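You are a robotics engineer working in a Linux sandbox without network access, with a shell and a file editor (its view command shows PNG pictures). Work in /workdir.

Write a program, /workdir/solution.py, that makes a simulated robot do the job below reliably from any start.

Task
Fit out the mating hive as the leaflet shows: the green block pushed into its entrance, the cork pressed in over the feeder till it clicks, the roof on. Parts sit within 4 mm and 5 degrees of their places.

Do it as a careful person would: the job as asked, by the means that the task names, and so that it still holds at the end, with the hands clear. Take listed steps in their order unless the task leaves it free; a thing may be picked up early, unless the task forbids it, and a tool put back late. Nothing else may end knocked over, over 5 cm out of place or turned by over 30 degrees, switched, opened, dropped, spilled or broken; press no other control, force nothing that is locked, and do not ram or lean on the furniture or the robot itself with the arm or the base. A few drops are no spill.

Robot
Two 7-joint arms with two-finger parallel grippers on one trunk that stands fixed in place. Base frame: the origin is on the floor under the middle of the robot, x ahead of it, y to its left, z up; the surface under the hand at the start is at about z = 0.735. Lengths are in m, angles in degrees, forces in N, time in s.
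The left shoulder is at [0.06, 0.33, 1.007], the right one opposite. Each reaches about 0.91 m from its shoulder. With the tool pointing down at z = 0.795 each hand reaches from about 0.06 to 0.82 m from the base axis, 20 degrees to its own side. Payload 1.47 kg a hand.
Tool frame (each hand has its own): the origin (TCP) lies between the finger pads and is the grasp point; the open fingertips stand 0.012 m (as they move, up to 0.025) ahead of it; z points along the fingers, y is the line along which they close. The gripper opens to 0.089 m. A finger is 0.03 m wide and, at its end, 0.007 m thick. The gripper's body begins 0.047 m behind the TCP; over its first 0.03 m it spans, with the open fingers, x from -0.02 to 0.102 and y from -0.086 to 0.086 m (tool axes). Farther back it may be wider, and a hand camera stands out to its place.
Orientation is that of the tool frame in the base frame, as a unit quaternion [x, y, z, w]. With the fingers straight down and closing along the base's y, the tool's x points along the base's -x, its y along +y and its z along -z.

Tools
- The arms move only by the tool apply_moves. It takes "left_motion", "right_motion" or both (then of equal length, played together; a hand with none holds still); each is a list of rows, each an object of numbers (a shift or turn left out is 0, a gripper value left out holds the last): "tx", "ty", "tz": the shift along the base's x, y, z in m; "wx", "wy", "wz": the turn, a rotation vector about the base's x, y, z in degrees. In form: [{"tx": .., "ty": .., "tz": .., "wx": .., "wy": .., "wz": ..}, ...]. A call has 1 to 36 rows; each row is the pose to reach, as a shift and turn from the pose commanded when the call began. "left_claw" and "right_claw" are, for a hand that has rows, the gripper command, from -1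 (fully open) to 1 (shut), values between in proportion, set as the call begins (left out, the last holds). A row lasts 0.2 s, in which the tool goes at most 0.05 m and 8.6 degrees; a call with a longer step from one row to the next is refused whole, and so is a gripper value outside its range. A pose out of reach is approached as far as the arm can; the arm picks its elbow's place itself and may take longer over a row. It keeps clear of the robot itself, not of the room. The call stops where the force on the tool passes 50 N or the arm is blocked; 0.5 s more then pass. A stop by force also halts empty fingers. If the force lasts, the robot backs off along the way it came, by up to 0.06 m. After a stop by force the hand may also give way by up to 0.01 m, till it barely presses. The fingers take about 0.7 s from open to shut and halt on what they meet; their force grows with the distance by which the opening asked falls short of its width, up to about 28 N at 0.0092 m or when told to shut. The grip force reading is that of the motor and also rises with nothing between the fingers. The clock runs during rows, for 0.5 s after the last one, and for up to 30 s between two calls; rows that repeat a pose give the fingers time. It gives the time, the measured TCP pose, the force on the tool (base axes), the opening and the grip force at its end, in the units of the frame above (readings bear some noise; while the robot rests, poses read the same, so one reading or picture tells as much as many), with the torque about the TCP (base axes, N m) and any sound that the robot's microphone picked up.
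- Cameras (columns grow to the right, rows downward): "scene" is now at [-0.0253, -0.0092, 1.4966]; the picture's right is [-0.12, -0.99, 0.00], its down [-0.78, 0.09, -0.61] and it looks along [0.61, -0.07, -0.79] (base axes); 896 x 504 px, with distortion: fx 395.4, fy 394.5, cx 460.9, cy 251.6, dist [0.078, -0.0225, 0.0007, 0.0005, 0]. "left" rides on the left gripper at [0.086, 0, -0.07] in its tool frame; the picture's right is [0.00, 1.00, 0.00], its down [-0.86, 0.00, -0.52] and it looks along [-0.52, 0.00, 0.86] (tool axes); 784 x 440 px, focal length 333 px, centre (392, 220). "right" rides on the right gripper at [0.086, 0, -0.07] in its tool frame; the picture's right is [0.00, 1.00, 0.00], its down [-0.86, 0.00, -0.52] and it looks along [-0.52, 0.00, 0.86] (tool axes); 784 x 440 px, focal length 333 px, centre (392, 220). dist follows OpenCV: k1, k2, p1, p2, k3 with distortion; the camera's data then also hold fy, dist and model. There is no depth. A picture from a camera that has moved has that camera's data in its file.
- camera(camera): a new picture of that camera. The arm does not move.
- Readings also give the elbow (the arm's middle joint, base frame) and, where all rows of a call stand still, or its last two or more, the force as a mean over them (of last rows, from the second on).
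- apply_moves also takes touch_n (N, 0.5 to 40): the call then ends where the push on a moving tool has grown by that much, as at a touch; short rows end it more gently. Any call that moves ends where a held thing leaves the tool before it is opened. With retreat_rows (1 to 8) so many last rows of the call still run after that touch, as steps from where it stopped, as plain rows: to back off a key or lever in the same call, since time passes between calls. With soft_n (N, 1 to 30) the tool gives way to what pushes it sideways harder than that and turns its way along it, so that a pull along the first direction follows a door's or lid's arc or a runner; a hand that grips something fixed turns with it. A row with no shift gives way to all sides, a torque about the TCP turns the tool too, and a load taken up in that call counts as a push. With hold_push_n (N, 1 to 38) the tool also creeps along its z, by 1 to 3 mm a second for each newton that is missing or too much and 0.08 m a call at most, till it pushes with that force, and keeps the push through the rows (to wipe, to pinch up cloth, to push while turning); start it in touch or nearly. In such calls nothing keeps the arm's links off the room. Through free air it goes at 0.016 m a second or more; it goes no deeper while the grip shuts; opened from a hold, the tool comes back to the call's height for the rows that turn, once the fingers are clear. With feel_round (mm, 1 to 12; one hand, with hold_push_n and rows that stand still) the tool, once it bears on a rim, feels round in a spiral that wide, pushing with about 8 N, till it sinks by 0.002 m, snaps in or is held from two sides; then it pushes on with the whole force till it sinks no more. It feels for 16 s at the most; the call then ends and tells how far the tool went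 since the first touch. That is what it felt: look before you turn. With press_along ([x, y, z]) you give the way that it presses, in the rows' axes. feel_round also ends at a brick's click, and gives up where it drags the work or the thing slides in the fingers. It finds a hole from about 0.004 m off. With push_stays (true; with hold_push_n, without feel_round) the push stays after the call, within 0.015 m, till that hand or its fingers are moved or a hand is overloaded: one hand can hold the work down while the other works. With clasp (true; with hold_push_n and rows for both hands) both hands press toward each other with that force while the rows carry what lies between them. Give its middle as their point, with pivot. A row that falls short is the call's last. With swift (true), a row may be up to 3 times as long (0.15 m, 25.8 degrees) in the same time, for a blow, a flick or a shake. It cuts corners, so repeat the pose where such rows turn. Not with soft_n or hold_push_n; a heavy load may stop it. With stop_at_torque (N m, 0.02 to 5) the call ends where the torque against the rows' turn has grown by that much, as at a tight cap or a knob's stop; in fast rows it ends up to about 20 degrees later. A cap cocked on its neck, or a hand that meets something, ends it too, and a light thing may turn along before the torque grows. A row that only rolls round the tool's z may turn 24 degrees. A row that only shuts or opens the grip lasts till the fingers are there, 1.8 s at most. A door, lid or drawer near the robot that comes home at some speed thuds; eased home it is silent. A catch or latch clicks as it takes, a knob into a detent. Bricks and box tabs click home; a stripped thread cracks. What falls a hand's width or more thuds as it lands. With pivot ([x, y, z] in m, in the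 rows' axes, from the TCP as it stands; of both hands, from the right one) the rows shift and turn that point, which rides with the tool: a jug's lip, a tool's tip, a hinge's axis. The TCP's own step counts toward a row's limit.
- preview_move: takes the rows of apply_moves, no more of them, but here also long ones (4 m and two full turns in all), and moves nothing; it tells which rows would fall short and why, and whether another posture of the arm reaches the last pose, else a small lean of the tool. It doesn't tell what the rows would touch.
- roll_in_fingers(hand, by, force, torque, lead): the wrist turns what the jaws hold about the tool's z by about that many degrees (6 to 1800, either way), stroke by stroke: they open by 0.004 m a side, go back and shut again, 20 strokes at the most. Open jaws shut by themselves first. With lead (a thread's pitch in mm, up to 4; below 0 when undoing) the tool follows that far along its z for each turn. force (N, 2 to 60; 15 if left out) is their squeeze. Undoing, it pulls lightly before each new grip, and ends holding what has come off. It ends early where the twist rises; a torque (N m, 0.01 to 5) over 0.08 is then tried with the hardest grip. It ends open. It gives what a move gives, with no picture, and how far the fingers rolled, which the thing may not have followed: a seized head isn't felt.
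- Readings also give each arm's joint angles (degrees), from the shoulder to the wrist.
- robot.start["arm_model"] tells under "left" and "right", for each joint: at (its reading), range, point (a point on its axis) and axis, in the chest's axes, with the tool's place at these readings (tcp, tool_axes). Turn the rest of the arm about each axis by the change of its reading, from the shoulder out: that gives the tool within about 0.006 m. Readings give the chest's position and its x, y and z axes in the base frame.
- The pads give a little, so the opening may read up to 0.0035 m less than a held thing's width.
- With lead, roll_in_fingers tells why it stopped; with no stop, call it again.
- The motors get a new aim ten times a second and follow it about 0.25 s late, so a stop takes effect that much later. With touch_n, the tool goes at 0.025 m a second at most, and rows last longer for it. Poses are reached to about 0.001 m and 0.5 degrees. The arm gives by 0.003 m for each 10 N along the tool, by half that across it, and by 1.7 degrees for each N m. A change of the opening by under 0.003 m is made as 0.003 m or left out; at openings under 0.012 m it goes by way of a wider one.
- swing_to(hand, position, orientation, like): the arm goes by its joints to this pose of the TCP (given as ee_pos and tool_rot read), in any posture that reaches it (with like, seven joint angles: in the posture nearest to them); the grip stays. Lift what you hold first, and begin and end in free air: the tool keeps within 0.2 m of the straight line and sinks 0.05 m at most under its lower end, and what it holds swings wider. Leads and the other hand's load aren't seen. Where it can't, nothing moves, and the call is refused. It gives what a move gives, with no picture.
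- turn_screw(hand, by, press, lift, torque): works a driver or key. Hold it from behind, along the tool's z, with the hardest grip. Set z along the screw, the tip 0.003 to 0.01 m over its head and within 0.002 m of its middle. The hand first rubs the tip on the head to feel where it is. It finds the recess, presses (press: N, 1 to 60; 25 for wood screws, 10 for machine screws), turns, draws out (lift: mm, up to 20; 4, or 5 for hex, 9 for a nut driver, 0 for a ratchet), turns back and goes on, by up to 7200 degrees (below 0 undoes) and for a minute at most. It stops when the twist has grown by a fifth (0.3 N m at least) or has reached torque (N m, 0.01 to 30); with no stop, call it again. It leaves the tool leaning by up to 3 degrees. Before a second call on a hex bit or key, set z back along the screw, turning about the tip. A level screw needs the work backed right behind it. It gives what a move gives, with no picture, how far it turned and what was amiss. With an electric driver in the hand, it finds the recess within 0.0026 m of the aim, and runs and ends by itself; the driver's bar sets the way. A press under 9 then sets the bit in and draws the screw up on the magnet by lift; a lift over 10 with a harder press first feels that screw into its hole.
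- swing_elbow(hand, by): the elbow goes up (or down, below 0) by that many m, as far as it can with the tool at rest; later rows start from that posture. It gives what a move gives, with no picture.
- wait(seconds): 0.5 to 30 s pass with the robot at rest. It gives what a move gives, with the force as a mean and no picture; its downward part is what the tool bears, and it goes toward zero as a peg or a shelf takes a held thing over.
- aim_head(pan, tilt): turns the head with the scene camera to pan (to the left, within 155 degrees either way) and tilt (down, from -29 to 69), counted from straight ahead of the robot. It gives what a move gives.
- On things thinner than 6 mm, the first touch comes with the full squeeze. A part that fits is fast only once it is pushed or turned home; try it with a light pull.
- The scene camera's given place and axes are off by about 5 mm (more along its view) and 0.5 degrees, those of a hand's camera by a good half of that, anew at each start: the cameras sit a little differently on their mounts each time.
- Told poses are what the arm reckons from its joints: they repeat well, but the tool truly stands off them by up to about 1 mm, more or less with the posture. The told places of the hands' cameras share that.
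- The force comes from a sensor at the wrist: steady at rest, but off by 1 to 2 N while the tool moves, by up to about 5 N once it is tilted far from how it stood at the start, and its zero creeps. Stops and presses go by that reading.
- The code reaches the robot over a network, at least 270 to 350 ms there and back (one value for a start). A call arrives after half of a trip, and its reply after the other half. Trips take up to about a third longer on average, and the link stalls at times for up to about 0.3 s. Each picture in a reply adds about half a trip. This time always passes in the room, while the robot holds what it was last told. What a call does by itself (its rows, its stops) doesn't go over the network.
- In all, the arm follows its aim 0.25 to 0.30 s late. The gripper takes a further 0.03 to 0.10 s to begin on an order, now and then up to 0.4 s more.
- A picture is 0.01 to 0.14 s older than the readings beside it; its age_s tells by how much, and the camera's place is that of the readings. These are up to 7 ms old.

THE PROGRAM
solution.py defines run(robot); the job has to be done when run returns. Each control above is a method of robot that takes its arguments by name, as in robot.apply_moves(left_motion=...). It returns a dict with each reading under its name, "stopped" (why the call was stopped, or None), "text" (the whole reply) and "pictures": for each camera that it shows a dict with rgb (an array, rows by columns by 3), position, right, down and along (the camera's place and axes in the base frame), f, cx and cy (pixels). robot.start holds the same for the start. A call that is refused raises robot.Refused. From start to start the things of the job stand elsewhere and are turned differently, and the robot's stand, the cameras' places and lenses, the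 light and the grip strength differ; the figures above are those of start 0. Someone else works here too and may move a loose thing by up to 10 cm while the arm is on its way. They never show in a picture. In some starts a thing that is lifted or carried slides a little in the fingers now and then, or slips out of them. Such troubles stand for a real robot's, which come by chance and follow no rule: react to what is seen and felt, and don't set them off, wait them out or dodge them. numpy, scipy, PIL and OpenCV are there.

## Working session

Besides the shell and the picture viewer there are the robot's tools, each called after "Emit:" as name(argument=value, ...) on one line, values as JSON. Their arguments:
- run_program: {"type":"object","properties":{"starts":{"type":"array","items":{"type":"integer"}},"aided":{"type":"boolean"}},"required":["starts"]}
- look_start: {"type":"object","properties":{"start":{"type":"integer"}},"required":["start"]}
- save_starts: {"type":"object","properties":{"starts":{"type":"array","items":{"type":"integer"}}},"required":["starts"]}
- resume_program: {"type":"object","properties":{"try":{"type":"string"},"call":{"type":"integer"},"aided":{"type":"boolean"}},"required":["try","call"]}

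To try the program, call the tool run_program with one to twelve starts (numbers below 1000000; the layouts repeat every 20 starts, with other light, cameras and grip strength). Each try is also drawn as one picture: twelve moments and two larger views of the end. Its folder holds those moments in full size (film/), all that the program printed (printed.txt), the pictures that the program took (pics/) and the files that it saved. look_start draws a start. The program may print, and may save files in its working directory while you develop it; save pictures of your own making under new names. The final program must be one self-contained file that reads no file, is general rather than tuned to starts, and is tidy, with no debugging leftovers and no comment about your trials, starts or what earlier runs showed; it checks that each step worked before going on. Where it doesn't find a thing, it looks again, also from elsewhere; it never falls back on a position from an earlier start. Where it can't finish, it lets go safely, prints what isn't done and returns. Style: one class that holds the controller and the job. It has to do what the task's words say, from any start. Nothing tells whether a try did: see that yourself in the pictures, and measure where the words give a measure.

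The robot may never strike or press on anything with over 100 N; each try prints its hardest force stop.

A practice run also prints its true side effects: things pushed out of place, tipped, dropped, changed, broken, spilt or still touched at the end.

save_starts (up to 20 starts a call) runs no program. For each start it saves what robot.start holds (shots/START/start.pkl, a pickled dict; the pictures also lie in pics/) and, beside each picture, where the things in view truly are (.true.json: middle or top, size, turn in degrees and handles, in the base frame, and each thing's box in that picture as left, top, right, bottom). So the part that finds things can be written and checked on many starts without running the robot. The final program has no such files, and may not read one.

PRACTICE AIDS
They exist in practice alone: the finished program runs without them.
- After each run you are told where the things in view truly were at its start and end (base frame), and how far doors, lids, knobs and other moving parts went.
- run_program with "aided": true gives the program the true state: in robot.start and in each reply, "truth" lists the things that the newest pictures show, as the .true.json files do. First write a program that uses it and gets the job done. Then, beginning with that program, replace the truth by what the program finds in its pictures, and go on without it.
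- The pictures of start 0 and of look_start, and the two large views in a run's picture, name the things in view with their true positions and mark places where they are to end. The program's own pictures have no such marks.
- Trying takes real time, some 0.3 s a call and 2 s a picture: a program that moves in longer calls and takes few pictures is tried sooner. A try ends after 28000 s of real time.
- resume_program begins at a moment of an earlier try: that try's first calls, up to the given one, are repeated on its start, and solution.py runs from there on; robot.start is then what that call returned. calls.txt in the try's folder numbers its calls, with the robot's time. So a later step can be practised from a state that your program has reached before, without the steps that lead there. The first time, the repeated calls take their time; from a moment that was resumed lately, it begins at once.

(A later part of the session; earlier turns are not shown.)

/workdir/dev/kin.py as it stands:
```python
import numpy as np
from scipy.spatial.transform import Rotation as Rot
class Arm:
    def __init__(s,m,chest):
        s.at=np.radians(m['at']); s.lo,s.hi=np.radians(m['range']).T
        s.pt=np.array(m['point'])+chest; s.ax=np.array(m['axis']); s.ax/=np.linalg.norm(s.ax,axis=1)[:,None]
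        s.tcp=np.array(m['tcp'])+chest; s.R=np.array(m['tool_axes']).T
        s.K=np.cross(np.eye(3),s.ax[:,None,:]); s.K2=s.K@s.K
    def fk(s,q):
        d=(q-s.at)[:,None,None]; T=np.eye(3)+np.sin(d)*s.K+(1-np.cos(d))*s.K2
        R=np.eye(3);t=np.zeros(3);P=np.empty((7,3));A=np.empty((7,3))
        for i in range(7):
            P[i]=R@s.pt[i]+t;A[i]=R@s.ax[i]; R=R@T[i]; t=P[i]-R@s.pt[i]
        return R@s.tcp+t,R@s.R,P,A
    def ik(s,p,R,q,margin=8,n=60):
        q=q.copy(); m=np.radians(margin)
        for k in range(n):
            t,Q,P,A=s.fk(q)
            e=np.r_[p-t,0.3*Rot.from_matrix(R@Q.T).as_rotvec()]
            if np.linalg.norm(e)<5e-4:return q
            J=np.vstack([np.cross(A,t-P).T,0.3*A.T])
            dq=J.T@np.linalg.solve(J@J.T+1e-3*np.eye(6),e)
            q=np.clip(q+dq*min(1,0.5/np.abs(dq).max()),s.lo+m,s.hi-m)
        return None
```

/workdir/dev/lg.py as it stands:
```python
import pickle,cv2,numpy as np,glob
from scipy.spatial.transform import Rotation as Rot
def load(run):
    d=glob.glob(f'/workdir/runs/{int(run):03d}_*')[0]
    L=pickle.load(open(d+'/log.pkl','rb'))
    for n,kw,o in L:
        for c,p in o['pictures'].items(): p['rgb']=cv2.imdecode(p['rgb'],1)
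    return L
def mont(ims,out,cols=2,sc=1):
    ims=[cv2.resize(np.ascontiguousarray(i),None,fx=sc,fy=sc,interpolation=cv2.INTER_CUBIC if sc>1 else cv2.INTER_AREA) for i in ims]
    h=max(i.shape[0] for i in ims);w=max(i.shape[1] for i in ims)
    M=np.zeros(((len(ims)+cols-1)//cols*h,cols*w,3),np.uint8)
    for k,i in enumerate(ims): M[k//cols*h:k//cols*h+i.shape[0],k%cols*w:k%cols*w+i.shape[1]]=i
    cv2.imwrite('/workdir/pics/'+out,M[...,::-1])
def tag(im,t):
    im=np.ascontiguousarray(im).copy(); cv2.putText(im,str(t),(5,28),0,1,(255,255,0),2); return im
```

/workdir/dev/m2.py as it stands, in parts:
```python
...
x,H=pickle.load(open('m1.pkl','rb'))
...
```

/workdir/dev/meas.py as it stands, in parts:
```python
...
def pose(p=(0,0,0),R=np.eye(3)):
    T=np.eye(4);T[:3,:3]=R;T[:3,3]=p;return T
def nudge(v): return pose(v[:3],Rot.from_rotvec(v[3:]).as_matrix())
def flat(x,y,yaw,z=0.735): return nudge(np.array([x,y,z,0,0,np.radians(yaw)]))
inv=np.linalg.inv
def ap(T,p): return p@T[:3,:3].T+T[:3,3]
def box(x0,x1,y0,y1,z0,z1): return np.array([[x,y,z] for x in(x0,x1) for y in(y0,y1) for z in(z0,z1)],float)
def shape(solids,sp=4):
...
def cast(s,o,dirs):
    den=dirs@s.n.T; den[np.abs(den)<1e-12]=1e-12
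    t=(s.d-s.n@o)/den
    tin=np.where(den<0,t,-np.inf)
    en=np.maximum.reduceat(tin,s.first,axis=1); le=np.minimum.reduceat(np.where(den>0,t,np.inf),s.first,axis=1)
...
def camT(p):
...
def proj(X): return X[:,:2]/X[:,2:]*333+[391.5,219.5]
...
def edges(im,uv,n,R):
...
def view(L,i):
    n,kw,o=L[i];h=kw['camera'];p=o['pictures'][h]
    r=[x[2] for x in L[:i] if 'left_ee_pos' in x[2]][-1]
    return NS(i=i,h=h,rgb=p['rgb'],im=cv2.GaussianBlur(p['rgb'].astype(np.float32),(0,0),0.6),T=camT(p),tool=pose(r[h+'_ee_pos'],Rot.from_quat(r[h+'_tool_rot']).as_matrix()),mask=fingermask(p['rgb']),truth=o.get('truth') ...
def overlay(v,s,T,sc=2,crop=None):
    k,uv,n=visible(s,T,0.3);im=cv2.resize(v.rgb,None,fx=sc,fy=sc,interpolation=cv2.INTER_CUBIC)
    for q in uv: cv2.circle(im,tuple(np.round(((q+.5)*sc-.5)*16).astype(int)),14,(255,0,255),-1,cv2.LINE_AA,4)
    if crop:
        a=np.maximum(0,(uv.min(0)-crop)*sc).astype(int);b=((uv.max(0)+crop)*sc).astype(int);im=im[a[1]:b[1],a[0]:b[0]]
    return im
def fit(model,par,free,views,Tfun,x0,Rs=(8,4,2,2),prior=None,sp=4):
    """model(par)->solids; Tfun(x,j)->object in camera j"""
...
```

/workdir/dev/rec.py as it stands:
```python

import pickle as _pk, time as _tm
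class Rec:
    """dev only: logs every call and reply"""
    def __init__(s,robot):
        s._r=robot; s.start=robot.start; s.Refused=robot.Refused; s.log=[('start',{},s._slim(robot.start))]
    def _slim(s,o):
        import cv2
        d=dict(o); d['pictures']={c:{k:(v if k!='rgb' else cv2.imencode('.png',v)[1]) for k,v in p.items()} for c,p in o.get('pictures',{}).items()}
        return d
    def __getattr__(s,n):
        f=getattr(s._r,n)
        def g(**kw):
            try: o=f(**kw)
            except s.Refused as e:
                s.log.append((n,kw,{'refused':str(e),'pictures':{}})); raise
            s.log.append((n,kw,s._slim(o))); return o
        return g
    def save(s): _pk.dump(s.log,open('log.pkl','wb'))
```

View /workdir/pics/a.png

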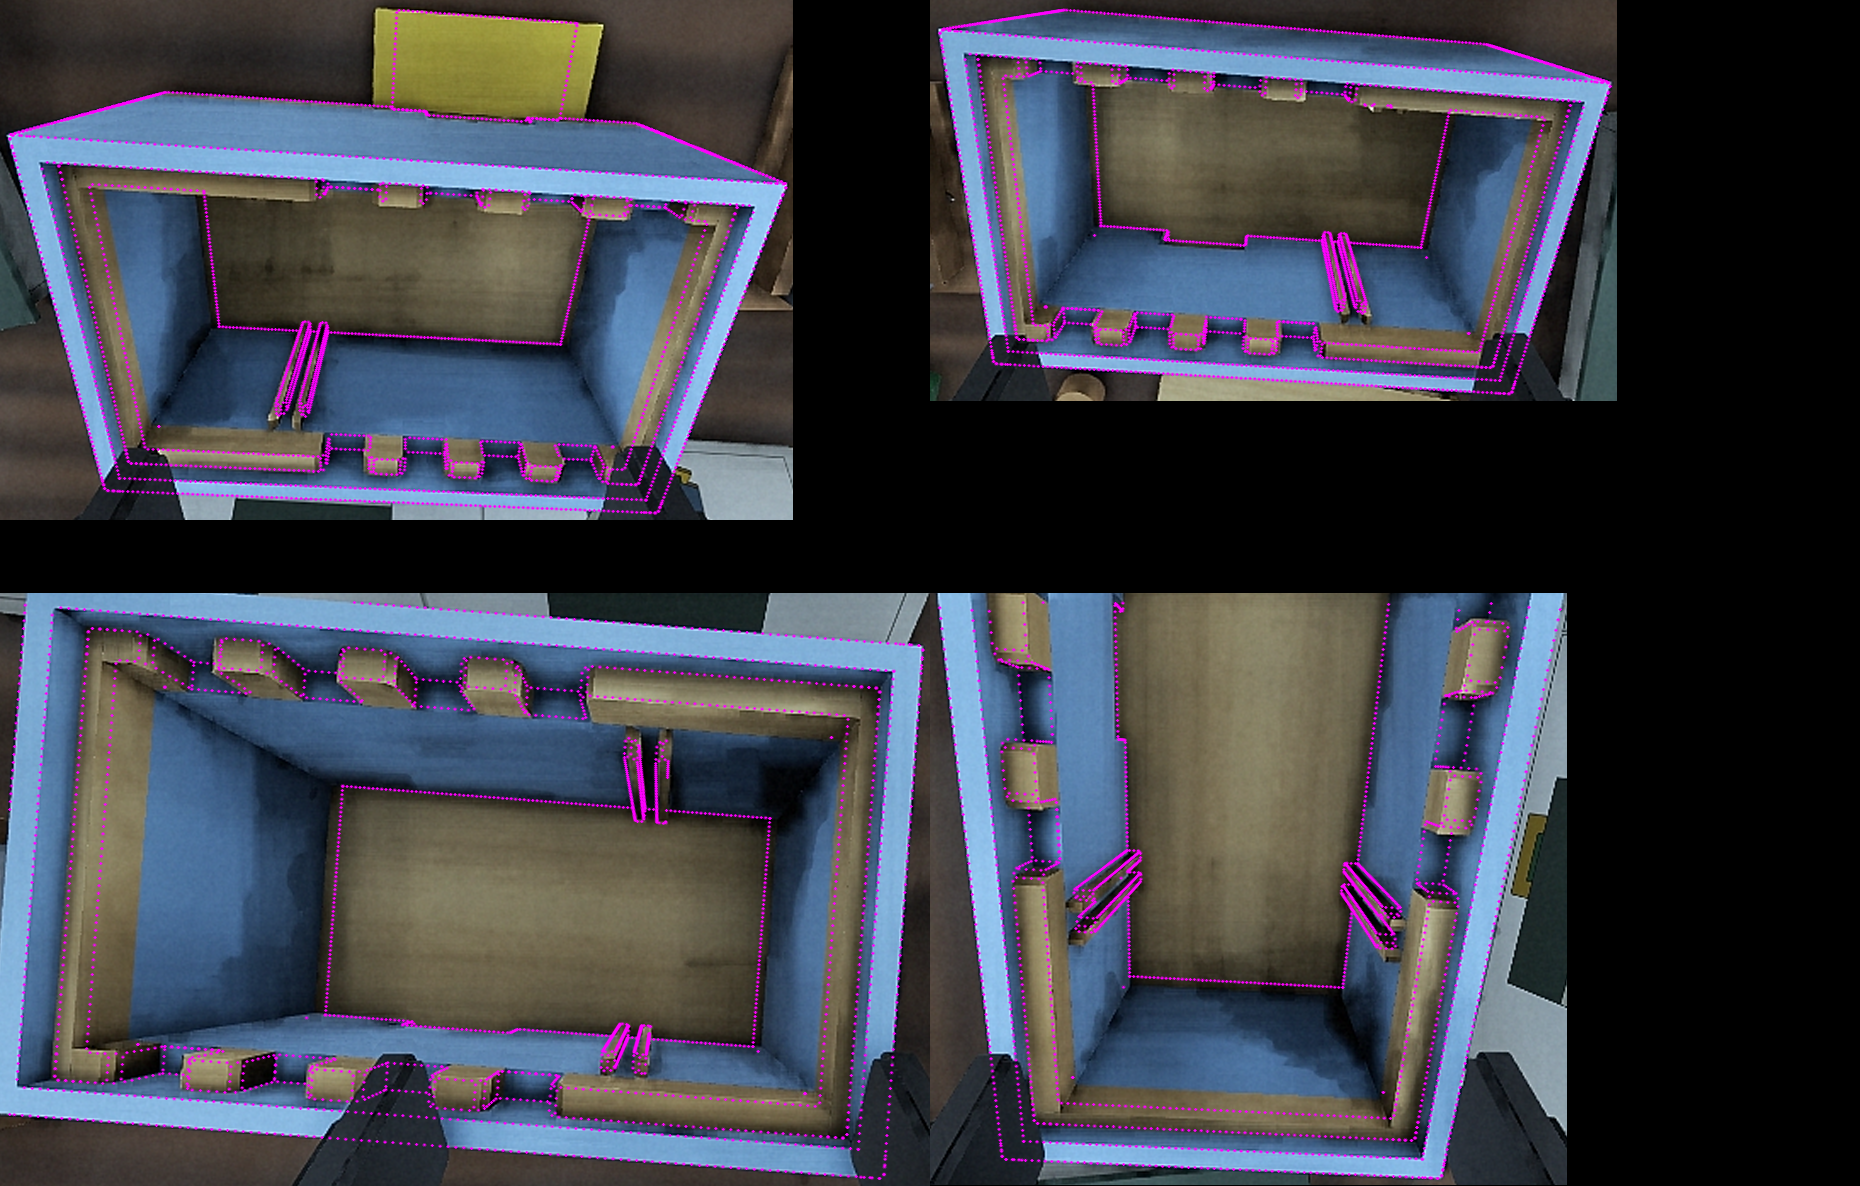

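```bash
cd /workdir/dev; python3 - <<'E'
import re
s=open('meas.py').read()
s=s.replace("""    dep=np.where((en<le)&(en>0),en,np.inf).min(1)
    return dep,np.where(np.isfinite(dep),(tin==dep[:,None]).argmax(1),-1)""","""    dd=np.where((en<le)&(en>0),en,np.inf);dep=dd.min(1);own=np.searchsorted(s.first,np.arange(len(s.d)),'right')-1
    return dep,np.where(np.isfinite(dep),np.where(own==dd.argmin(1)[:,None],tin,-np.inf).argmax(1),-1)""")
open('meas.py','w').write(s)
E
cat > m3.py <<'E'
from m2 import *
Tf=lambda x,j: inv(V[j].T@nudge(x[:6]))@H@nudge(np.r_[x[6:8],0,0,0,x[8]])
x[6:]=0
par.update(a2=103,lw=50,rz=101,ry=49,nw=9.5,n0=-81,zl=116)
par,x=fit(hive,par,list(par),V,Tf,x,(3,2,1.5),sp=3)
print(x*1000)
Hh=H@nudge(np.r_[x[6:8],0,0,0,x[8]]);M=nudge(x[:6])
# free cameras
Tg=lambda y,j: inv(V[j].T@M@nudge(y[6*j:6*j+6]))@Hh
par,y=fit(hive,par,list(par),V[:9],Tg,np.zeros(54),(1.5,1.5),sp=3)
NOM=pose((.0862,0,-.070),np.array([[0,1,0],[-.8557,0,-.5175],[-.5175,0,.8557]]).T)
for j in range(9):
    C=V[j].T@M@nudge(y[6*j:6*j+6])
    print(V[j].i,'vs told cam (base mm, deg)',((C[:3,3]-(V[j].T@M)[:3,3])*1000).round(2),np.degrees(y[6*j+3:6*j+6]).round(2),' vs told tool',((C[:3,3]-(V[j].tool@NOM@M)[:3,3])*1000).round(2), 'tool-cam',(((V[j].tool@NOM)[:3,3]-V[j].T[:3,3])*1000).round(2))
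pickle.dump((par,M,Hh),open('m3.pkl','wb'))
E
time python3 m3.py
```

```text
n 13767 med 0.178 {'zf': 11.92, 'zlb': 11.63, 'lc': -34.45, 'lw': 49.84, 'ec': -34.91, 'ew': 24.78, 'ez': 31.03, 'ai': 106.86, 'bi': 60.9, 'a2': 101.91, 'b2': 52.01, 'zs': 101.98, 'zl': 118.01, 'n0': -83.02, 'pitch': 33.97, 'nw': 8.98, 'nc': 1.99, 'nh': 2.26, 'xr': 43.06, 'rg': 4.98, 'rt': -0.02, 'ry': 47.37, 'rz': 101.5, 'rc': 0.28, 'rh': 1.41}
[ 2.39908492  1.25040594 -5.24449142 -1.70677617  2.70403778  6.07625941  0.03633058 -0.06298641  2.26960278]
n 13108 med 0.128 {'zf': 12.18, 'zlb': 11.15, 'lc': -35.01, 'lw': 49.97, 'ec': -34.9, 'ew': 24.81, 'ez': 31.02, 'ai': 106.86, 'bi': 60.87, 'a2': 101.87, 'b2': 51.94, 'zs': 102.11, 'zl': 118.08, 'n0': -82.91, 'pitch': 33.96, 'nw': 8.97, 'nc': 1.99, 'nh': 2.1, 'xr': 43.09, 'rg': 5.0, 'rt': -0.0, 'ry': 47.1, 'rz': 102.13, 'rc': 0.05, 'rh': 1.41}
3 vs told cam (base mm, deg) [-0.15 -0.08 -0.11] [-0.05  0.01 -0.02]  vs told tool [-0.39 -0.85 -0.18] tool-cam [0.25 0.77 0.07]
5 vs told cam (base mm, deg) [-0.02  0.04 -0.25] [-0.01  0.04  0.03]  vs told tool [ 0.21 -1.29 -0.13] tool-cam [-0.24  1.33 -0.12]
7 vs told cam (base mm, deg) [-0.09 -0.08  0.21] [-0.    0.    0.04]  vs told tool [-0.12 -0.61 -0.02] tool-cam [0.03 0.53 0.23]
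9 vs told cam (base mm, deg) [-0.26 -0.34 -0.05] [ 0.06  0.03 -0.02]  vs told tool [ 0.08 -0.88  0.06] tool-cam [-0.34  0.54 -0.12]
11 vs told cam (base mm, deg) [-0.05 -0.42 -0.23] [0.06 0.01 0.01]  vs told tool [-0.14 -1.24  0.06] tool-cam [ 0.09  0.82 -0.29]
13 vs told cam (base mm, deg) [-0.03 -0.21 -0.04] [ 0.03 -0.06  0.02]  vs told tool [ 0.14 -1.08 -0.02] tool-cam [-0.16  0.86 -0.02]
15 vs told cam (base mm, deg) [-0.17 -0.16 -0.07] [ 0.08 -0.04  0.  ]  vs told tool [-0.21 -1.05  0.22] tool-cam [ 0.04  0.89 -0.29]
17 vs told cam (base mm, deg) [-0.55 -0.44 -0.13] [ 0.07 -0.04 -0.02]  vs told tool [-0.83 -1.78  0.3 ] tool-cam [ 0.25  1.33 -0.43]
19 vs told cam (base mm, deg) [-0.4  -0.08 -0.1 ] [-0.02 -0.07 -0.01]  vs told tool [-0.22 -1.22 -0.23] tool-cam [-0.18  1.14  0.13]
real	0m13.975s
user	0m26.063s
sys	0m0.790s
```

```bash
cd /workdir/dev
cat > m4.py <<'E'
from m2 import *
par,M,Hh=pickle.load(open('m3.pkl','rb'))
par.update(zf=12,zlb=12,lc=-35,lw=50,ec=-35,ew=25,ez=31,ai=107,bi=61,a2=102,b2=52,zs=102,zl=118,n0=-83,pitch=34,nw=9,nc=2,nh=2,xr=43,rg=3,rt=4,ry=47,rz=101.9,rc=1.5,rh=2)
Tg=lambda y,j: inv(V[j].T@M@nudge(y[6*j:6*j+6]))@Hh
par,y=fit(hive,par,[],V[:9],Tg,np.zeros(54),(1.5,),sp=3)
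par,y=fit(hive,par,['xr','rg','rt','ry','rz'],V[:9],Tg,y,(1.2,1.),sp=2)
NOM=pose((.0863,0,-.0701),np.array([[0,1,0],[-.8557,0,-.5175],[-.5175,0,.8557]]).T)
g=lambda im:(255*(im/255.)**0.45).astype(np.uint8)
med=np.median([v.rgb for v in V],axis=0)
a=cv2.resize(g(med)[260:440,90:310],None,fx=4,fy=4,interpolation=cv2.INTER_CUBIC)
b=cv2.resize(g(med)[260:440,480:700],None,fx=4,fy=4,interpolation=cv2.INTER_CUBIC)
for im,x0,s in((a,90,-1),(b,480,1)):
    for q in proj(ap(inv(NOM@M),shape([('k',box(-15,15,s*44.4,s*51.4,-30,12))],2).pts)):
        cv2.circle(im,tuple(np.round((q-[x0,260]+.5)*4-.5).astype(int)),1,(255,0,255),-1)
mont([a,b],'a.png')
E
time python3 m4.py
```

```text
n 13599 med 0.145 {}
n 19531 med 0.136 {'xr': 42.86, 'rg': 2.75, 'rt': 4.31, 'ry': 46.96, 'rz': 102.42}
real	0m11.166s
user	0m19.990s
sys	0m0.831s
```

View /workdir/pics/a.png

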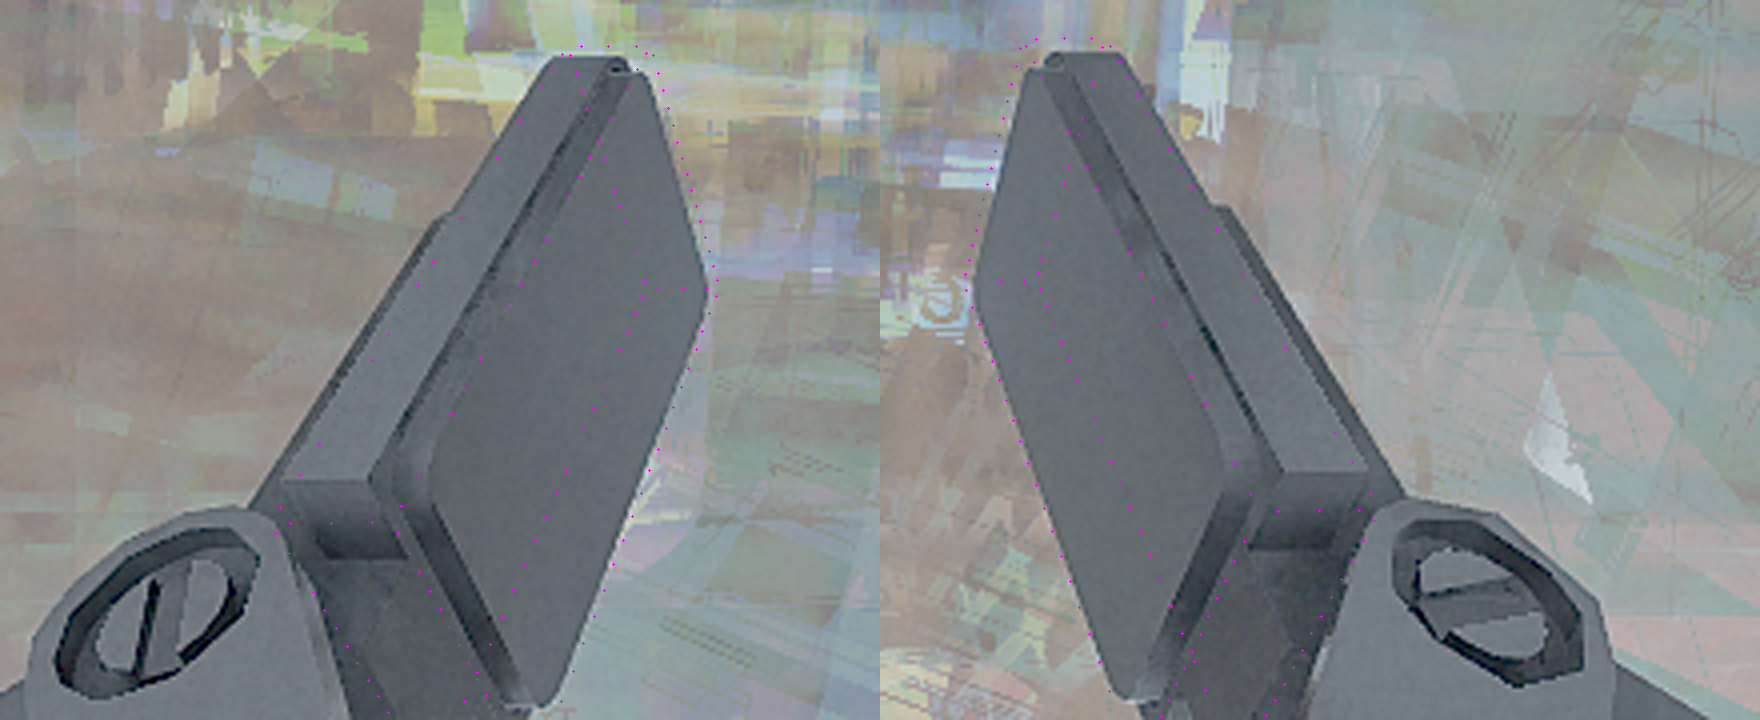

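```bash
cd /workdir/dev; cat > m5.py <<'E'
from meas import *
import pickle
L=load(3);_,M,Hh=pickle.load(open('m3.pkl','rb'))
def cyl(r0,z0,r1,z1,x=0,n=24):
    a=np.arange(n)*2*np.pi/n;return np.vstack([np.c_[x+r*np.cos(a),r*np.sin(a),z+0*a] for r,z in((r0,z0),(r1,z1))])
def frame(p,x=0,z=0):
    return [(c,v+[x,0,z]) for c,v in[('p',box(-8,8,-60,60,-p.hb,0)),('p',box(-p.ft,p.ft,-p.fw,-p.fi,-96,-p.hb)),('p',box(-p.ft,p.ft,p.fi,p.fw,-96,-p.hb)),('p',box(-p.ft,p.ft,-p.fw,p.fw,-96,-p.fb)),('o',box(-1,1,-p.fi,p.fi,-p.fb,-p.hb))]]
def bars(p): return [('p',box(x-8,x+8,-60,60,102,114)) for x in(-63,-21,21,63)]
def rack(p):
    S=sum([frame(p,x,114) for x in(-63,-21,21,63)],[])+[('g',box(107,111,-51,51,10,113)+[p.ex,0,0])]
    S+=[('w',box(p.x0,p.x1,-p.by,p.by,0,10)),('w',box(109+p.sg,109+p.so,-p.sy,p.sy,10,p.sz)),('w',box(109-p.so,109-p.sg,-p.sy,p.sy,10,p.sz))]
    e=[-p.rx]+[x+s*p.nw for x in(-63,-21,21,63) for s in(-1,1)]+[p.rx]
    for s in(1,-1):
        S.append(('w',box(-p.rx,p.rx,s*p.y0,s*p.y1,p.rz,114-p.hb)))
        for k in range(5): S.append(('w',box(e[2*k],e[2*k+1],s*p.y0,s*p.y1,p.rz,p.tz)))
    return S
def feeder(p): return [('r',box(-23,23,-50,50,0,3)),('r',box(-23,-p.a,-50,50,0,102)),('r',box(p.a,23,-50,50,0,102)),('r',box(-23,23,-50,-p.b,0,102)),('r',box(-23,23,p.b,50,0,102)),('w',box(-p.a,p.a,-p.d,p.d,p.z0,p.z1))]
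def block(p): return [('g',box(-p.a,p.a,p.y0,p.y1,0,p.h)),('g',box(-p.t,p.t,p.y1,p.y2,0,p.z))]
def board(p): return [('p',box(-p.a,p.a,-p.b,p.b,0,p.t)),('w',box(p.x0,p.x1,-p.w,p.w,p.t,p.h)),('k',cyl(p.r,0,p.r,p.t+.05,p.hx))]
def roof(p):
    S=[('w',np.vstack([box(-p.a,p.a,-p.b,p.b,0,p.z0-3),[[-p.a,0,p.z1-4],[p.a,0,p.z1-4]]])),('w',box(-p.rl,p.rl,-p.rw,p.rw,p.z1-3,p.h))]
    for s in(1,-1): S.append(('g',np.array([[x,s*y,z] for x in(-p.l,p.l) for y,z in((0,p.z1),(0,p.z1-4),(p.e,p.z0),(p.e,p.z0-4))])))
    return S
def cork(p): return [('c',cyl(p.r0,p.z0,p.r1,p.z1))]
if __name__=='__main__':
    O=[]
    V=[view(L,i) for i in(41,43,45,47,49,51)]
    R0=flat(.48,.131,-90)
    Tf=lambda x,j: inv(V[j].T@nudge(x[:6]))@R0@nudge(np.r_[x[6:8],0,0,0,x[8]])
    _,x=fit(bars,{},[],V,Tf,np.zeros(9),(12,8,5,3,2))
    par=dict(hb=13,ft=6,fw=46,fi=40,fb=90,ex=0,x0=-85,x1=130,by=66,sg=3,so=15,sy=50,sz=30,rx=82,nw=9,y0=51,y1=65,rz=90,tz=107)
    par,x=fit(rack,par,list(par),V,Tf,x,(6,4,3,2),sp=5);print(x*1000);ML=nudge(x[:6])
    s=shape(rack(NS(**par)),3);O+=[overlay(V[j],s,Tf(x,j),1.3,8) for j in(0,4,5)]
    pickle.dump((M,ML),open('m5.pkl','wb'))
    def one(model,par,ids,T0,Rs=(6,4,2,2),sc=1,sp=3,n=2):
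        V=[view(L,i) for i in ids];Tf=lambda x,j: inv(V[j].T@(M if V[j].h=='right' else ML))@T0@nudge(np.r_[x[:2],0,0,0,x[2]])
        par,x=fit(model,par,list(par),V,Tf,np.zeros(3),Rs,sp=sp,prior=lambda x:x*100);print(model.__name__,x*1000)
        s=shape(model(NS(**par)),2);O.extend([overlay(V[j],s,Tf(x,j),sc,8) for j in range(n)])
    one(feeder,dict(a=20.5,b=47.5,d=5,z0=60,z1=102),(51,53,43,49),flat(.298,.225,-1),sc=1.7,n=1)
    one(block,dict(a=29,y0=-19,y1=3,y2=19,h=22,t=24.5,z=18),(56,58,53,43),flat(.327,.076,157),sc=2.4,sp=2)
    one(board,dict(a=106,b=60,t=6,x0=-38,x1=38,w=9,h=24,r=11,hx=76),(22,9,11,19,25),flat(.289,-.204,-102),n=1,sc=1.2)
    one(roof,dict(a=122,b=76,z0=30,z1=60,rl=128,rw=8,h=82,l=128,e=83),(30,25,27,15,3),flat(.418,-.461,6),(12,8,4,2),sc=1.3,n=1)
    one(cork,dict(r0=15,z0=6,r1=15,z1=24),(34,22,9),flat(.333,-.052,0),sc=3.5,n=1)
    mont([o[:400,:520] for o in O],'a.png',3)
E
time python3 m5.py
```

```text
n 1800 med 0.272 {}
n 3737 med 0.197 {'hb': 13.03, 'ft': 6.67, 'fw': 46.66, 'fi': 40.3, 'fb': 91.66, 'ex': 0.01, 'x0': -88.2, 'x1': 130.53, 'by': 65.63, 'sg': 4.91, 'so': 14.34, 'sy': 44.79, 'sz': 35.24, 'rx': 86.88, 'nw': 10.64, 'y0': 51.96, 'y1': 65.96, 'rz': 84.95, 'tz': 104.35}
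[-0.14159052  1.27852163 -0.82203485  3.42555625  0.8500128  -2.62676677 -0.08965339  0.18973539  0.02677927]
n 1333 med 0.333 {'a': 19.96, 'b': 46.97, 'd': 5.06, 'z0': 57.47, 'z1': 101.99}
feeder [0.61725818 0.02202339 0.63314943]
n 582 med 0.192 {'a': 28.65, 'y0': -18.45, 'y1': 3.35, 'y2': 19.1, 'h': 21.41, 't': 23.75, 'z': 17.33}
block [-0.13201075 -0.00018478  8.3176762 ]
n 1592 med 0.22 {'a': 105.44, 'b': 59.8, 't': 6.65, 'x0': -39.9, 'x1': 38.85, 'w': 8.65, 'h': 24.06, 'r': 11.13, 'hx': 76.53}
board [1.07515089 0.40696994 0.78923856]
n 2091 med 0.224 {'a': 122.76, 'b': 77.25, 'z0': 37.5, 'z1': 62.85, 'rl': 127.59, 'rw': 9.03, 'h': 81.17, 'l': 128.25, 'e': 83.28}
roof [ 0.01069644 -1.69784841 -3.98461839]
n 123 med 0.315 {'r0': 15.29, 'z0': 5.68, 'r1': 13.66, 'z1': 23.43}
cork [-0.01710322 -0.75631533 -0.01411236]
real	0m4.858s
user	0m8.249s
sys	0m0.518s
```

View /workdir/pics/a.png

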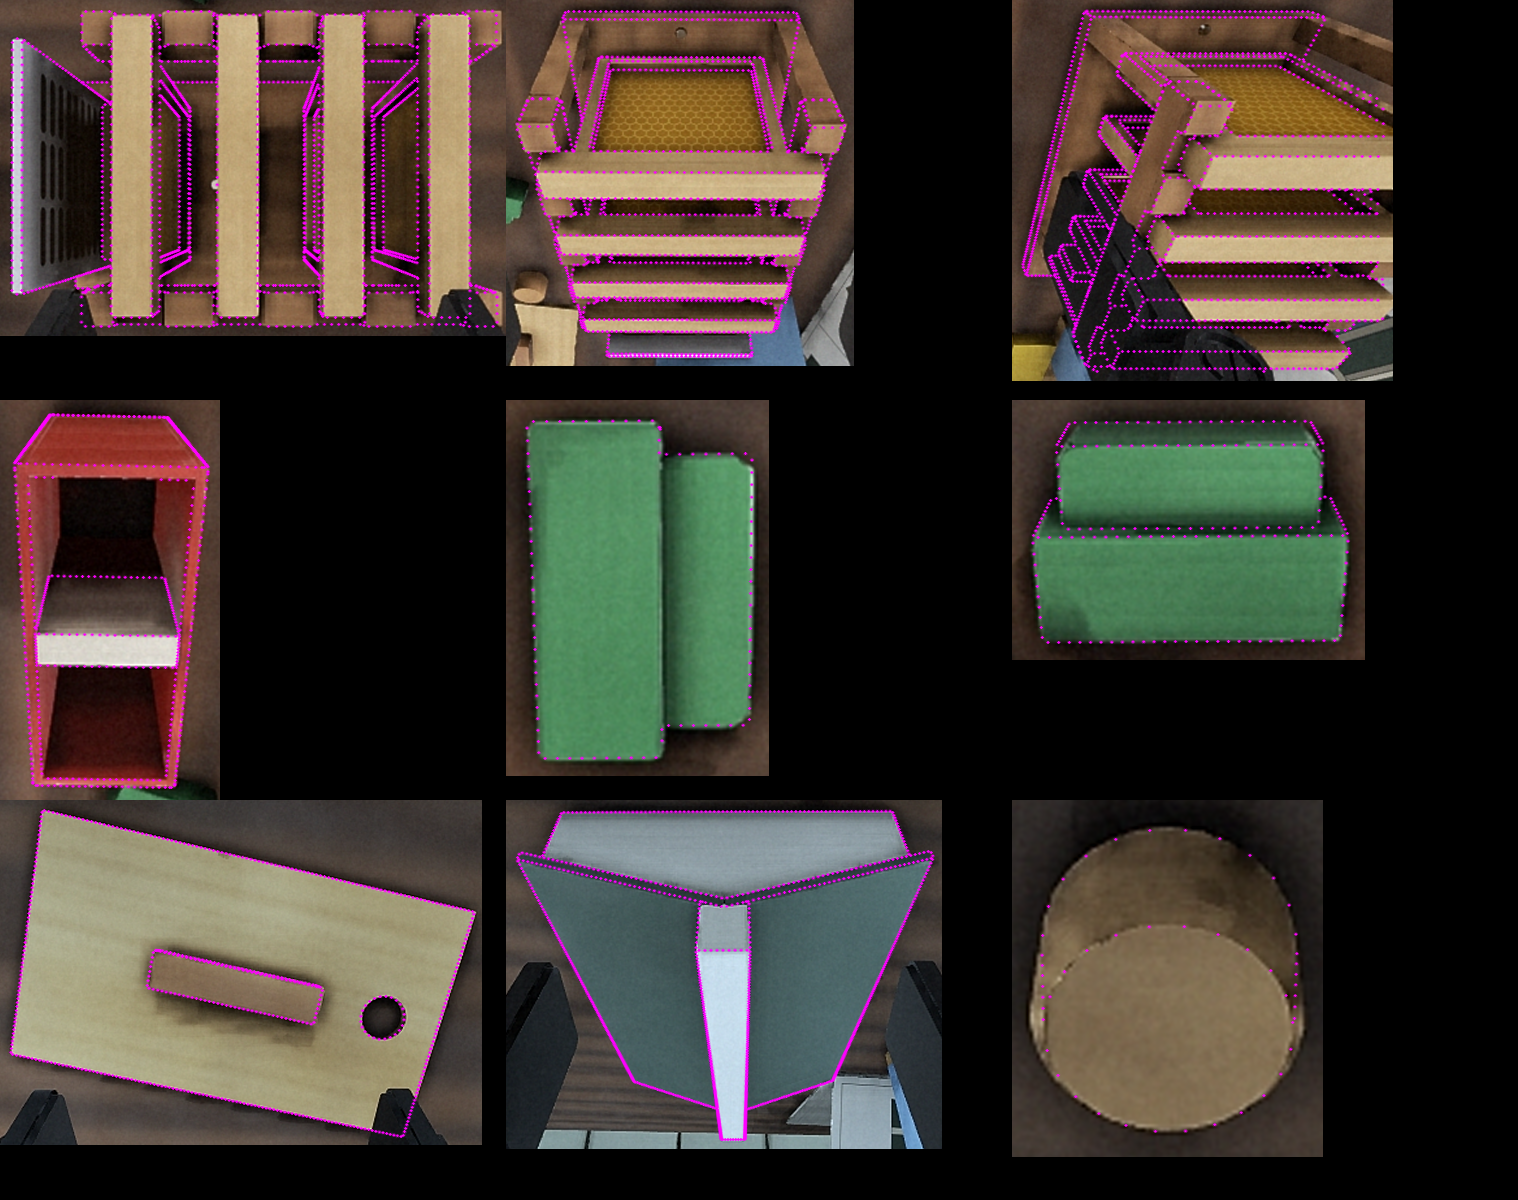

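```bash
cd /workdir/dev; mkdir -p src
cat > src/10_geometry.py <<'E'
"""Fits out the mating hive: entrance block, queen excluder, feeder, frames, crown board, cork, roof.

Every thing has a model made of convex solids. The models are matched to the pictures to find the
things, and they are used to choose grasps that leave room for the hand. Lengths are in mm, angles
in degrees, forces in N; a pose is a 4 x 4 matrix.
"""
from itertools import combinations, product
from types import SimpleNamespace as Record

import cv2
import numpy as np
from numpy.linalg import inv, norm
from scipy.spatial import ConvexHull
from scipy.spatial.transform import Rotation


# ---------------------------------------------------------------- geometry

def pose(shift=(0, 0, 0), turn=(0, 0, 0)):
    """The pose with this origin and this rotation vector."""
    matrix = np.eye(4)
    matrix[:3, :3] = cv2.Rodrigues(np.radians(turn, dtype=float))[0]
    matrix[:3, 3] = shift
    return matrix


def shifted(x=0, y=0, z=0):
    return pose((x, y, z))


def turned(x=0, y=0, z=0):
    return pose(turn=(x, y, z))


def turn_of(matrix):
    return Rotation.from_matrix(matrix[:3, :3]).as_rotvec(degrees=True)


def yaw_of(matrix):
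    return np.degrees(np.arctan2(matrix[1, 0], matrix[0, 0]))


def apart(a, b):
    """The distance and the angle between two poses."""
    return norm(a[:3, 3] - b[:3, 3]), norm(turn_of(inv(a) @ b))


def carried(matrix, points):
    return np.asarray(points, float) @ matrix[:3, :3].T + matrix[:3, 3]


def unit(vectors):
    return vectors / (norm(vectors, axis=-1, keepdims=True) + 1e-12)


def box(x, y, z):
    """Corners of a box; each extent is a pair of limits or a half width."""
    return np.array(list(product(*[(-e, e) if np.isscalar(e) else e for e in (x, y, z)])), float)


def drum(radius, z, x=0):
    """Corners of an upright cylinder between the two heights z."""
    angles = np.radians(np.arange(0, 360, 15))
    return np.array([(x + radius * np.cos(a), radius * np.sin(a), h) for a in angles for h in z])


def make_shape(solids, spacing=3.0):
    """Turns (colour, corners) solids into face planes and points along the edges."""
    planes, colours, owner, points, tangents = [], [], [], [], []
    for index, (colour, corners) in enumerate(solids):
        faces = ConvexHull(corners).equations
        faces = faces[np.unique(faces.round(4) + 0.0, axis=0, return_index=True)[1]]
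        planes += list(faces)
        colours += [list(COLOURS).index(colour)] * len(faces)
        owner += [index] * len(faces)
        on_face = np.abs(corners @ faces[:, :3].T + faces[:, 3]) < 1e-3
        for a, b in combinations(range(len(corners)), 2):
            if np.sum(on_face[a] & on_face[b]) >= 2:
                edge = corners[b] - corners[a]
                count = max(1, round(norm(edge) / spacing))
                points += [corners[a] + edge * (k + 0.5) / count for k in range(count)]
                tangents += [unit(edge)] * count
    planes, corners = np.array(planes), np.vstack([corners for _, corners in solids])
    low, high = corners.min(0), corners.max(0)
    return Record(normals=planes[:, :3], offsets=-planes[:, 3], colours=np.array(colours),
                  owner=np.array(owner), first=np.searchsorted(owner, range(len(solids))),
                  points=np.array(points), tangents=np.array(tangents), corners=corners,
                  low=low, high=high, middle=(low + high) / 2)


def cast(shape, in_camera, rays):
    """Depth at which each camera ray meets the shape (or inf), and the face it meets (or -1)."""
    to_shape = inv(in_camera)
    origin, rays = to_shape[:3, 3], rays @ to_shape[:3, :3].T + 1e-9
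    depth, face = np.full(len(rays), np.inf), np.full(len(rays), -1)
    bounds = np.sort([(shape.low - origin) / rays, (shape.high - origin) / rays], axis=0)
    near = np.flatnonzero(np.maximum(bounds[0].max(1), 0) < bounds[1].min(1))
    if len(near):
        slope = rays[near] @ shape.normals.T + 1e-12
        cross = (shape.offsets - shape.normals @ origin) / slope
        inward = np.where(slope < 0, cross, -np.inf)
        enter = np.maximum.reduceat(inward, shape.first, axis=1)
        leave = np.minimum.reduceat(np.where(slope > 0, cross, np.inf), shape.first, axis=1)
        enter[(enter >= leave) | (enter <= 0)] = np.inf
        depth[near] = enter.min(1)
        face[near] = np.where(shape.owner == enter.argmin(1)[:, None], inward, -np.inf).argmax(1)
        face[np.isinf(depth)] = -1
    return depth, face


def room(points, shape, where, enough=25.0):
    """How far the nearest of the points keeps from a shape, up to `enough`."""
    local = (points - where[:3, 3]) @ where[:3, :3]
    local = local[np.all((local > shape.low - enough) & (local < shape.high + enough), axis=1)]
    if not len(local):
        return enough
    outside = np.maximum.reduceat(local @ shape.normals.T - shape.offsets, shape.first, axis=1)
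    return min(enough, outside.min())


E
cat > src/20_shapes.py <<'E'
# ---------------------------------------------------------------- the things

# Mean and spread of log(red / green), log(blue / green) and log(brightness).
COLOURS = {
    "blue": ((0, 0, 0), (1, 1, 1)),
    "red": ((0, 0, 0), (1, 1, 1)),
    "green": ((0, 0, 0), (1, 1, 1)),
    "yellow": ((0, 0, 0), (1, 1, 1)),
    "felt": ((0, 0, 0), (1, 1, 1)),
    "pine": ((0, 0, 0), (1, 1, 1)),
    "ply": ((0, 0, 0), (1, 1, 1)),
    "beech": ((0, 0, 0), (1, 1, 1)),
    "cork": ((0, 0, 0), (1, 1, 1)),
    "wax": ((0, 0, 0), (1, 1, 1)),
    "steel": ((0, 0, 0), (1, 1, 1)),
    "white": ((0, 0, 0), (1, 1, 1)),
    "paper": ((0, 0, 0), (1, 1, 1)),
    "black": ((0, 0, 0), (1, 1, 1)),
    "hole": ((0, 0, 0), (1, 1, 1)),
    "table": ((0, 0, 0), (1, 1, 1)),
}

# The hive's x runs toward the feeder's bay, and the entrance is in the wall at -y.
RIM, LEDGE, FLOOR = 126, 118, 12
ENTRANCE_X, RAILS_X, FEEDER_X, HOLE_X = -35, 43, 76.5, 77
HIVE_NOTCHES = (19, -15, -49, -83)
RACK_NOTCHES = (63, 21, -21, -63)


def hive_solids():
    door = (ENTRANCE_X - 25, ENTRANCE_X + 25)
    solids = [("ply", box(114, 68, (0, FLOOR))),
              ("yellow", box((-85, 15), (-108, -68), (0, FLOOR))),
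              ("blue", box((-114, door[0]), (-68, -52), (FLOOR, 102))),
              ("blue", box(door, (-68, -52), (31, 102))),
              ("blue", box((door[1], 114), (-68, -52), (FLOOR, 102))),
              ("blue", box(114, (52, 68), (FLOOR, 102)))]
    teeth = np.reshape(sorted([-107, 107] + [x + e for x in HIVE_NOTCHES for e in (-9, 9)]), (-1, 2))
    for side in (-1, 1):
        ledge = (52 * side, 61 * side)
        solids += [("blue", box((102 * side, 114 * side), 52, (FLOOR, 102))),
                   ("blue", box((107 * side, 114 * side), 61, (102, RIM))),
                   ("blue", box(114, (61 * side, 68 * side), (102, RIM))),
                   ("ply", box((102 * side, 107 * side), 52, (102, LEDGE)))]
        solids += [("ply", box((RAILS_X + 2.8 * s, RAILS_X + 7 * s), (47 * side, 52 * side), (FLOOR, 102)))
                   for s in (-1, 1)]
        solids += [("ply", np.vstack([box((a, b), ledge, (102, LEDGE - 2)),
                                      box((a + 2, b - 2), ledge, [LEDGE])])) for a, b in teeth]
    return solids


def frame_solids():
    return [("pine", box(8, 60, (-14, 0))), ("pine", box(7, 40.5, (-96, -91))),
            ("pine", box(7, (-47, -40.5), (-96, -14))), ("pine", box(7, (40.5, 47), (-96, -14))),
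            ("wax", box(1, 40.5, (-91, -14)))]


def excluder_solids():
    return [("steel", box(2, 51, (-103, 0)))]


def rack_solids():
    solids = [("beech", box((-88, 131), 66, (0, 10)))]
    teeth = np.reshape(sorted([-87, 87] + [x + e for x in RACK_NOTCHES for e in (-10.5, 10.5)]), (-1, 2))
    for side in (-1, 1):
        rail = (52 * side, 66 * side)
        solids += [("beech", box(87, rail, (85, 100))),
                   ("beech", box((109 + 4.5 * side, 109 + 14 * side), 45, (10, 35)))]
        solids += [("beech", box(tuple(x), rail, (100, 104))) for x in teeth]
        solids += [("beech", box(tuple(x), rail, (10, 85))) for x in teeth[[0, -1]]]
    return solids


def full_rack_solids():
    frames = [(colour, corners + (x, 0, 114)) for x in RACK_NOTCHES for colour, corners in frame_solids()]
    return rack_solids() + frames + [(colour, corners + (109, 0, 113)) for colour, corners in excluder_solids()]


def feeder_solids():
    solids = [("red", box(20, 47, (0, 3))), ("white", box(20, 5, (58, 102)))]
    for side in (-1, 1):
        solids += [("red", box((20 * side, 23 * side), 50, (0, 102))),
                   ("red", box(20, (47 * side, 50 * side), (0, 102)))]
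    return solids


def block_solids():
    return [("green", box(29, (-19, 3), (0, 22))),
            ("green", np.vstack([box(24, (3, 17), (0, 18)), box(22, [19], (2, 16))]))]


def board_solids():
    return [("pine", box(106, 60, (0, 6))), ("beech", box(40, 9, (6, 24))),
            ("hole", drum(11, (1, 6.02), HOLE_X))]


def cork_solids():
    return [("cork", np.vstack([drum(15, (6, 22.5)), drum(13.6, [24])])), ("cork", drum(10.5, (0, 6)))]


def roof_solids():
    solids = [("white", np.vstack([box(123, 77, (0, 34)), box(123, [0], [58])])),
              ("white", box(128, 9, (60, 82)))]
    return solids + [("felt", np.vstack([box(128, [0], (59, 63)), box(128, [y], (33.5, 37.5))]))
                     for y in (-83, 83)]


def leaflet_solids():
    return [("paper", np.vstack([box(210, (-96, -93), [0]), box(210, (93, 96), [265])]))]


def fingertip(opening):
    """How far the fingertips stand ahead of the TCP; the fingers swing on links 55 long."""
    return np.sqrt(55 ** 2 - (opening / 2 - 8.9) ** 2) - 30.5


def finger_solids(opening):
    solids = []
    for side in (-1, 1):
        for corners in (box(14.3, (0, 2), (-38, 0)), box(15.3, (2, 7), (-37, -0.5)),
                        box(9.5, (7, 12), (-45, -11)), box(17, (5, 19), (-54, -38)),
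                        np.vstack([box(9, (8, 22), [-50]), box(9, (28, 42), (-82, -70))])):
            solids.append(("black", (corners + (0, opening / 2, fingertip(opening))) * (1, side, 1)))
    return solids


def wrist_solids():
    """The gripper's body, the wrist behind it and the hand camera on its stalk."""
    camera = shifted(86.3, 0, -70.1) @ turned(y=-31.2)
    return [("white", np.vstack([box(21, 50, [-47]), box(26, 52, [-85]), drum(39, [-150])])),
            ("white", drum(42, (-290, -150))),
            ("black", carried(camera, box(14, 15, (-13, 15)))),
            ("black", carried(camera, box((-65, -14), 6, (-5, 5))))]


E
cat > build.sh <<'E'
#!/bin/sh
cd /workdir/dev
cat src/*.py > sol.py
if [ "$1" = final ]; then cp sol.py ../solution.py
elif [ -n "$1" ]; then cat sol.py rec.py "$1" > ../solution.py; fi
E
chmod +x build.sh; ./build.sh
cat > m6.py <<'E'
from meas import *
import pickle, sol
L=load(3);M,ML=pickle.load(open('m5.pkl','rb'))
NOM=pose((.0863,0,-.0701),np.array([[0,1,0],[-.8557,0,-.5175],[-.5175,0,.8557]]).T)
def fing(p):
    S=[]
    for s in(1,-1):
        for c in (box(-p.px,p.px,p.y0,2,-38,p.pz),box(-p.qx,p.qx,2,p.y1,-37,p.qz),box(-p.bx,p.bx,p.y1,12,-45,-11)):
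            S.append(('k',(c+(0,44.4,11.5))*(1,s,1)))
    return S
VV=[]
for ids,m in(((3,5,7,9,11,13,15,17,19,22,25),M),((41,43,45,47,49,51,53,56,58,63,65),ML)):
    V=[view(L,i) for i in ids];v=V[0];v.im=np.mean([u.im for u in V],0).astype(np.float32);v.mask[:]=False;v.mask[372:,:235]=True;v.mask[372:,535:]=True;v.m=m;VV.append(v)
par=dict(px=14.3,y0=0,pz=0,qx=15.3,y1=7,qz=-.5,bx=9.5)
for v in VV: par,x=fit(fing,par,list(par),[v],lambda x,j:inv(NOM@v.m)@pose((0,x[0],0)),[0],(3,2,1.5),sp=1);print(x*1000)
O=[]
for i in(63,65,76):
    v=view(L,i);r=[x[2] for x in L[:i] if 'left_ee_pos' in x[2]][-1]
    s=shape(sol.finger_solids(r['right_grip_width']*1000)+sol.wrist_solids(),2)
    O.append(overlay(v,s,inv(v.T@ML)@pose(r['right_ee_pos'],Rot.from_quat(r['right_tool_rot']).as_matrix()),1.7,8)[::-1,::-1])
mont(O,'a.png',3)
E
python3 m6.py
```

```text
n 369 med 0.1 {'px': 15.16, 'y0': 0.38, 'pz': -0.53, 'qx': 16.29, 'y1': 6.92, 'qz': -2.69, 'bx': 10.84}
[-0.08113448]
n 262 med 0.079 {'px': 15.92, 'y0': 0.67, 'pz': 0.47, 'qx': 18.99, 'y1': 4.67, 'qz': -5.68, 'bx': 10.32}
[0.27381785]
```

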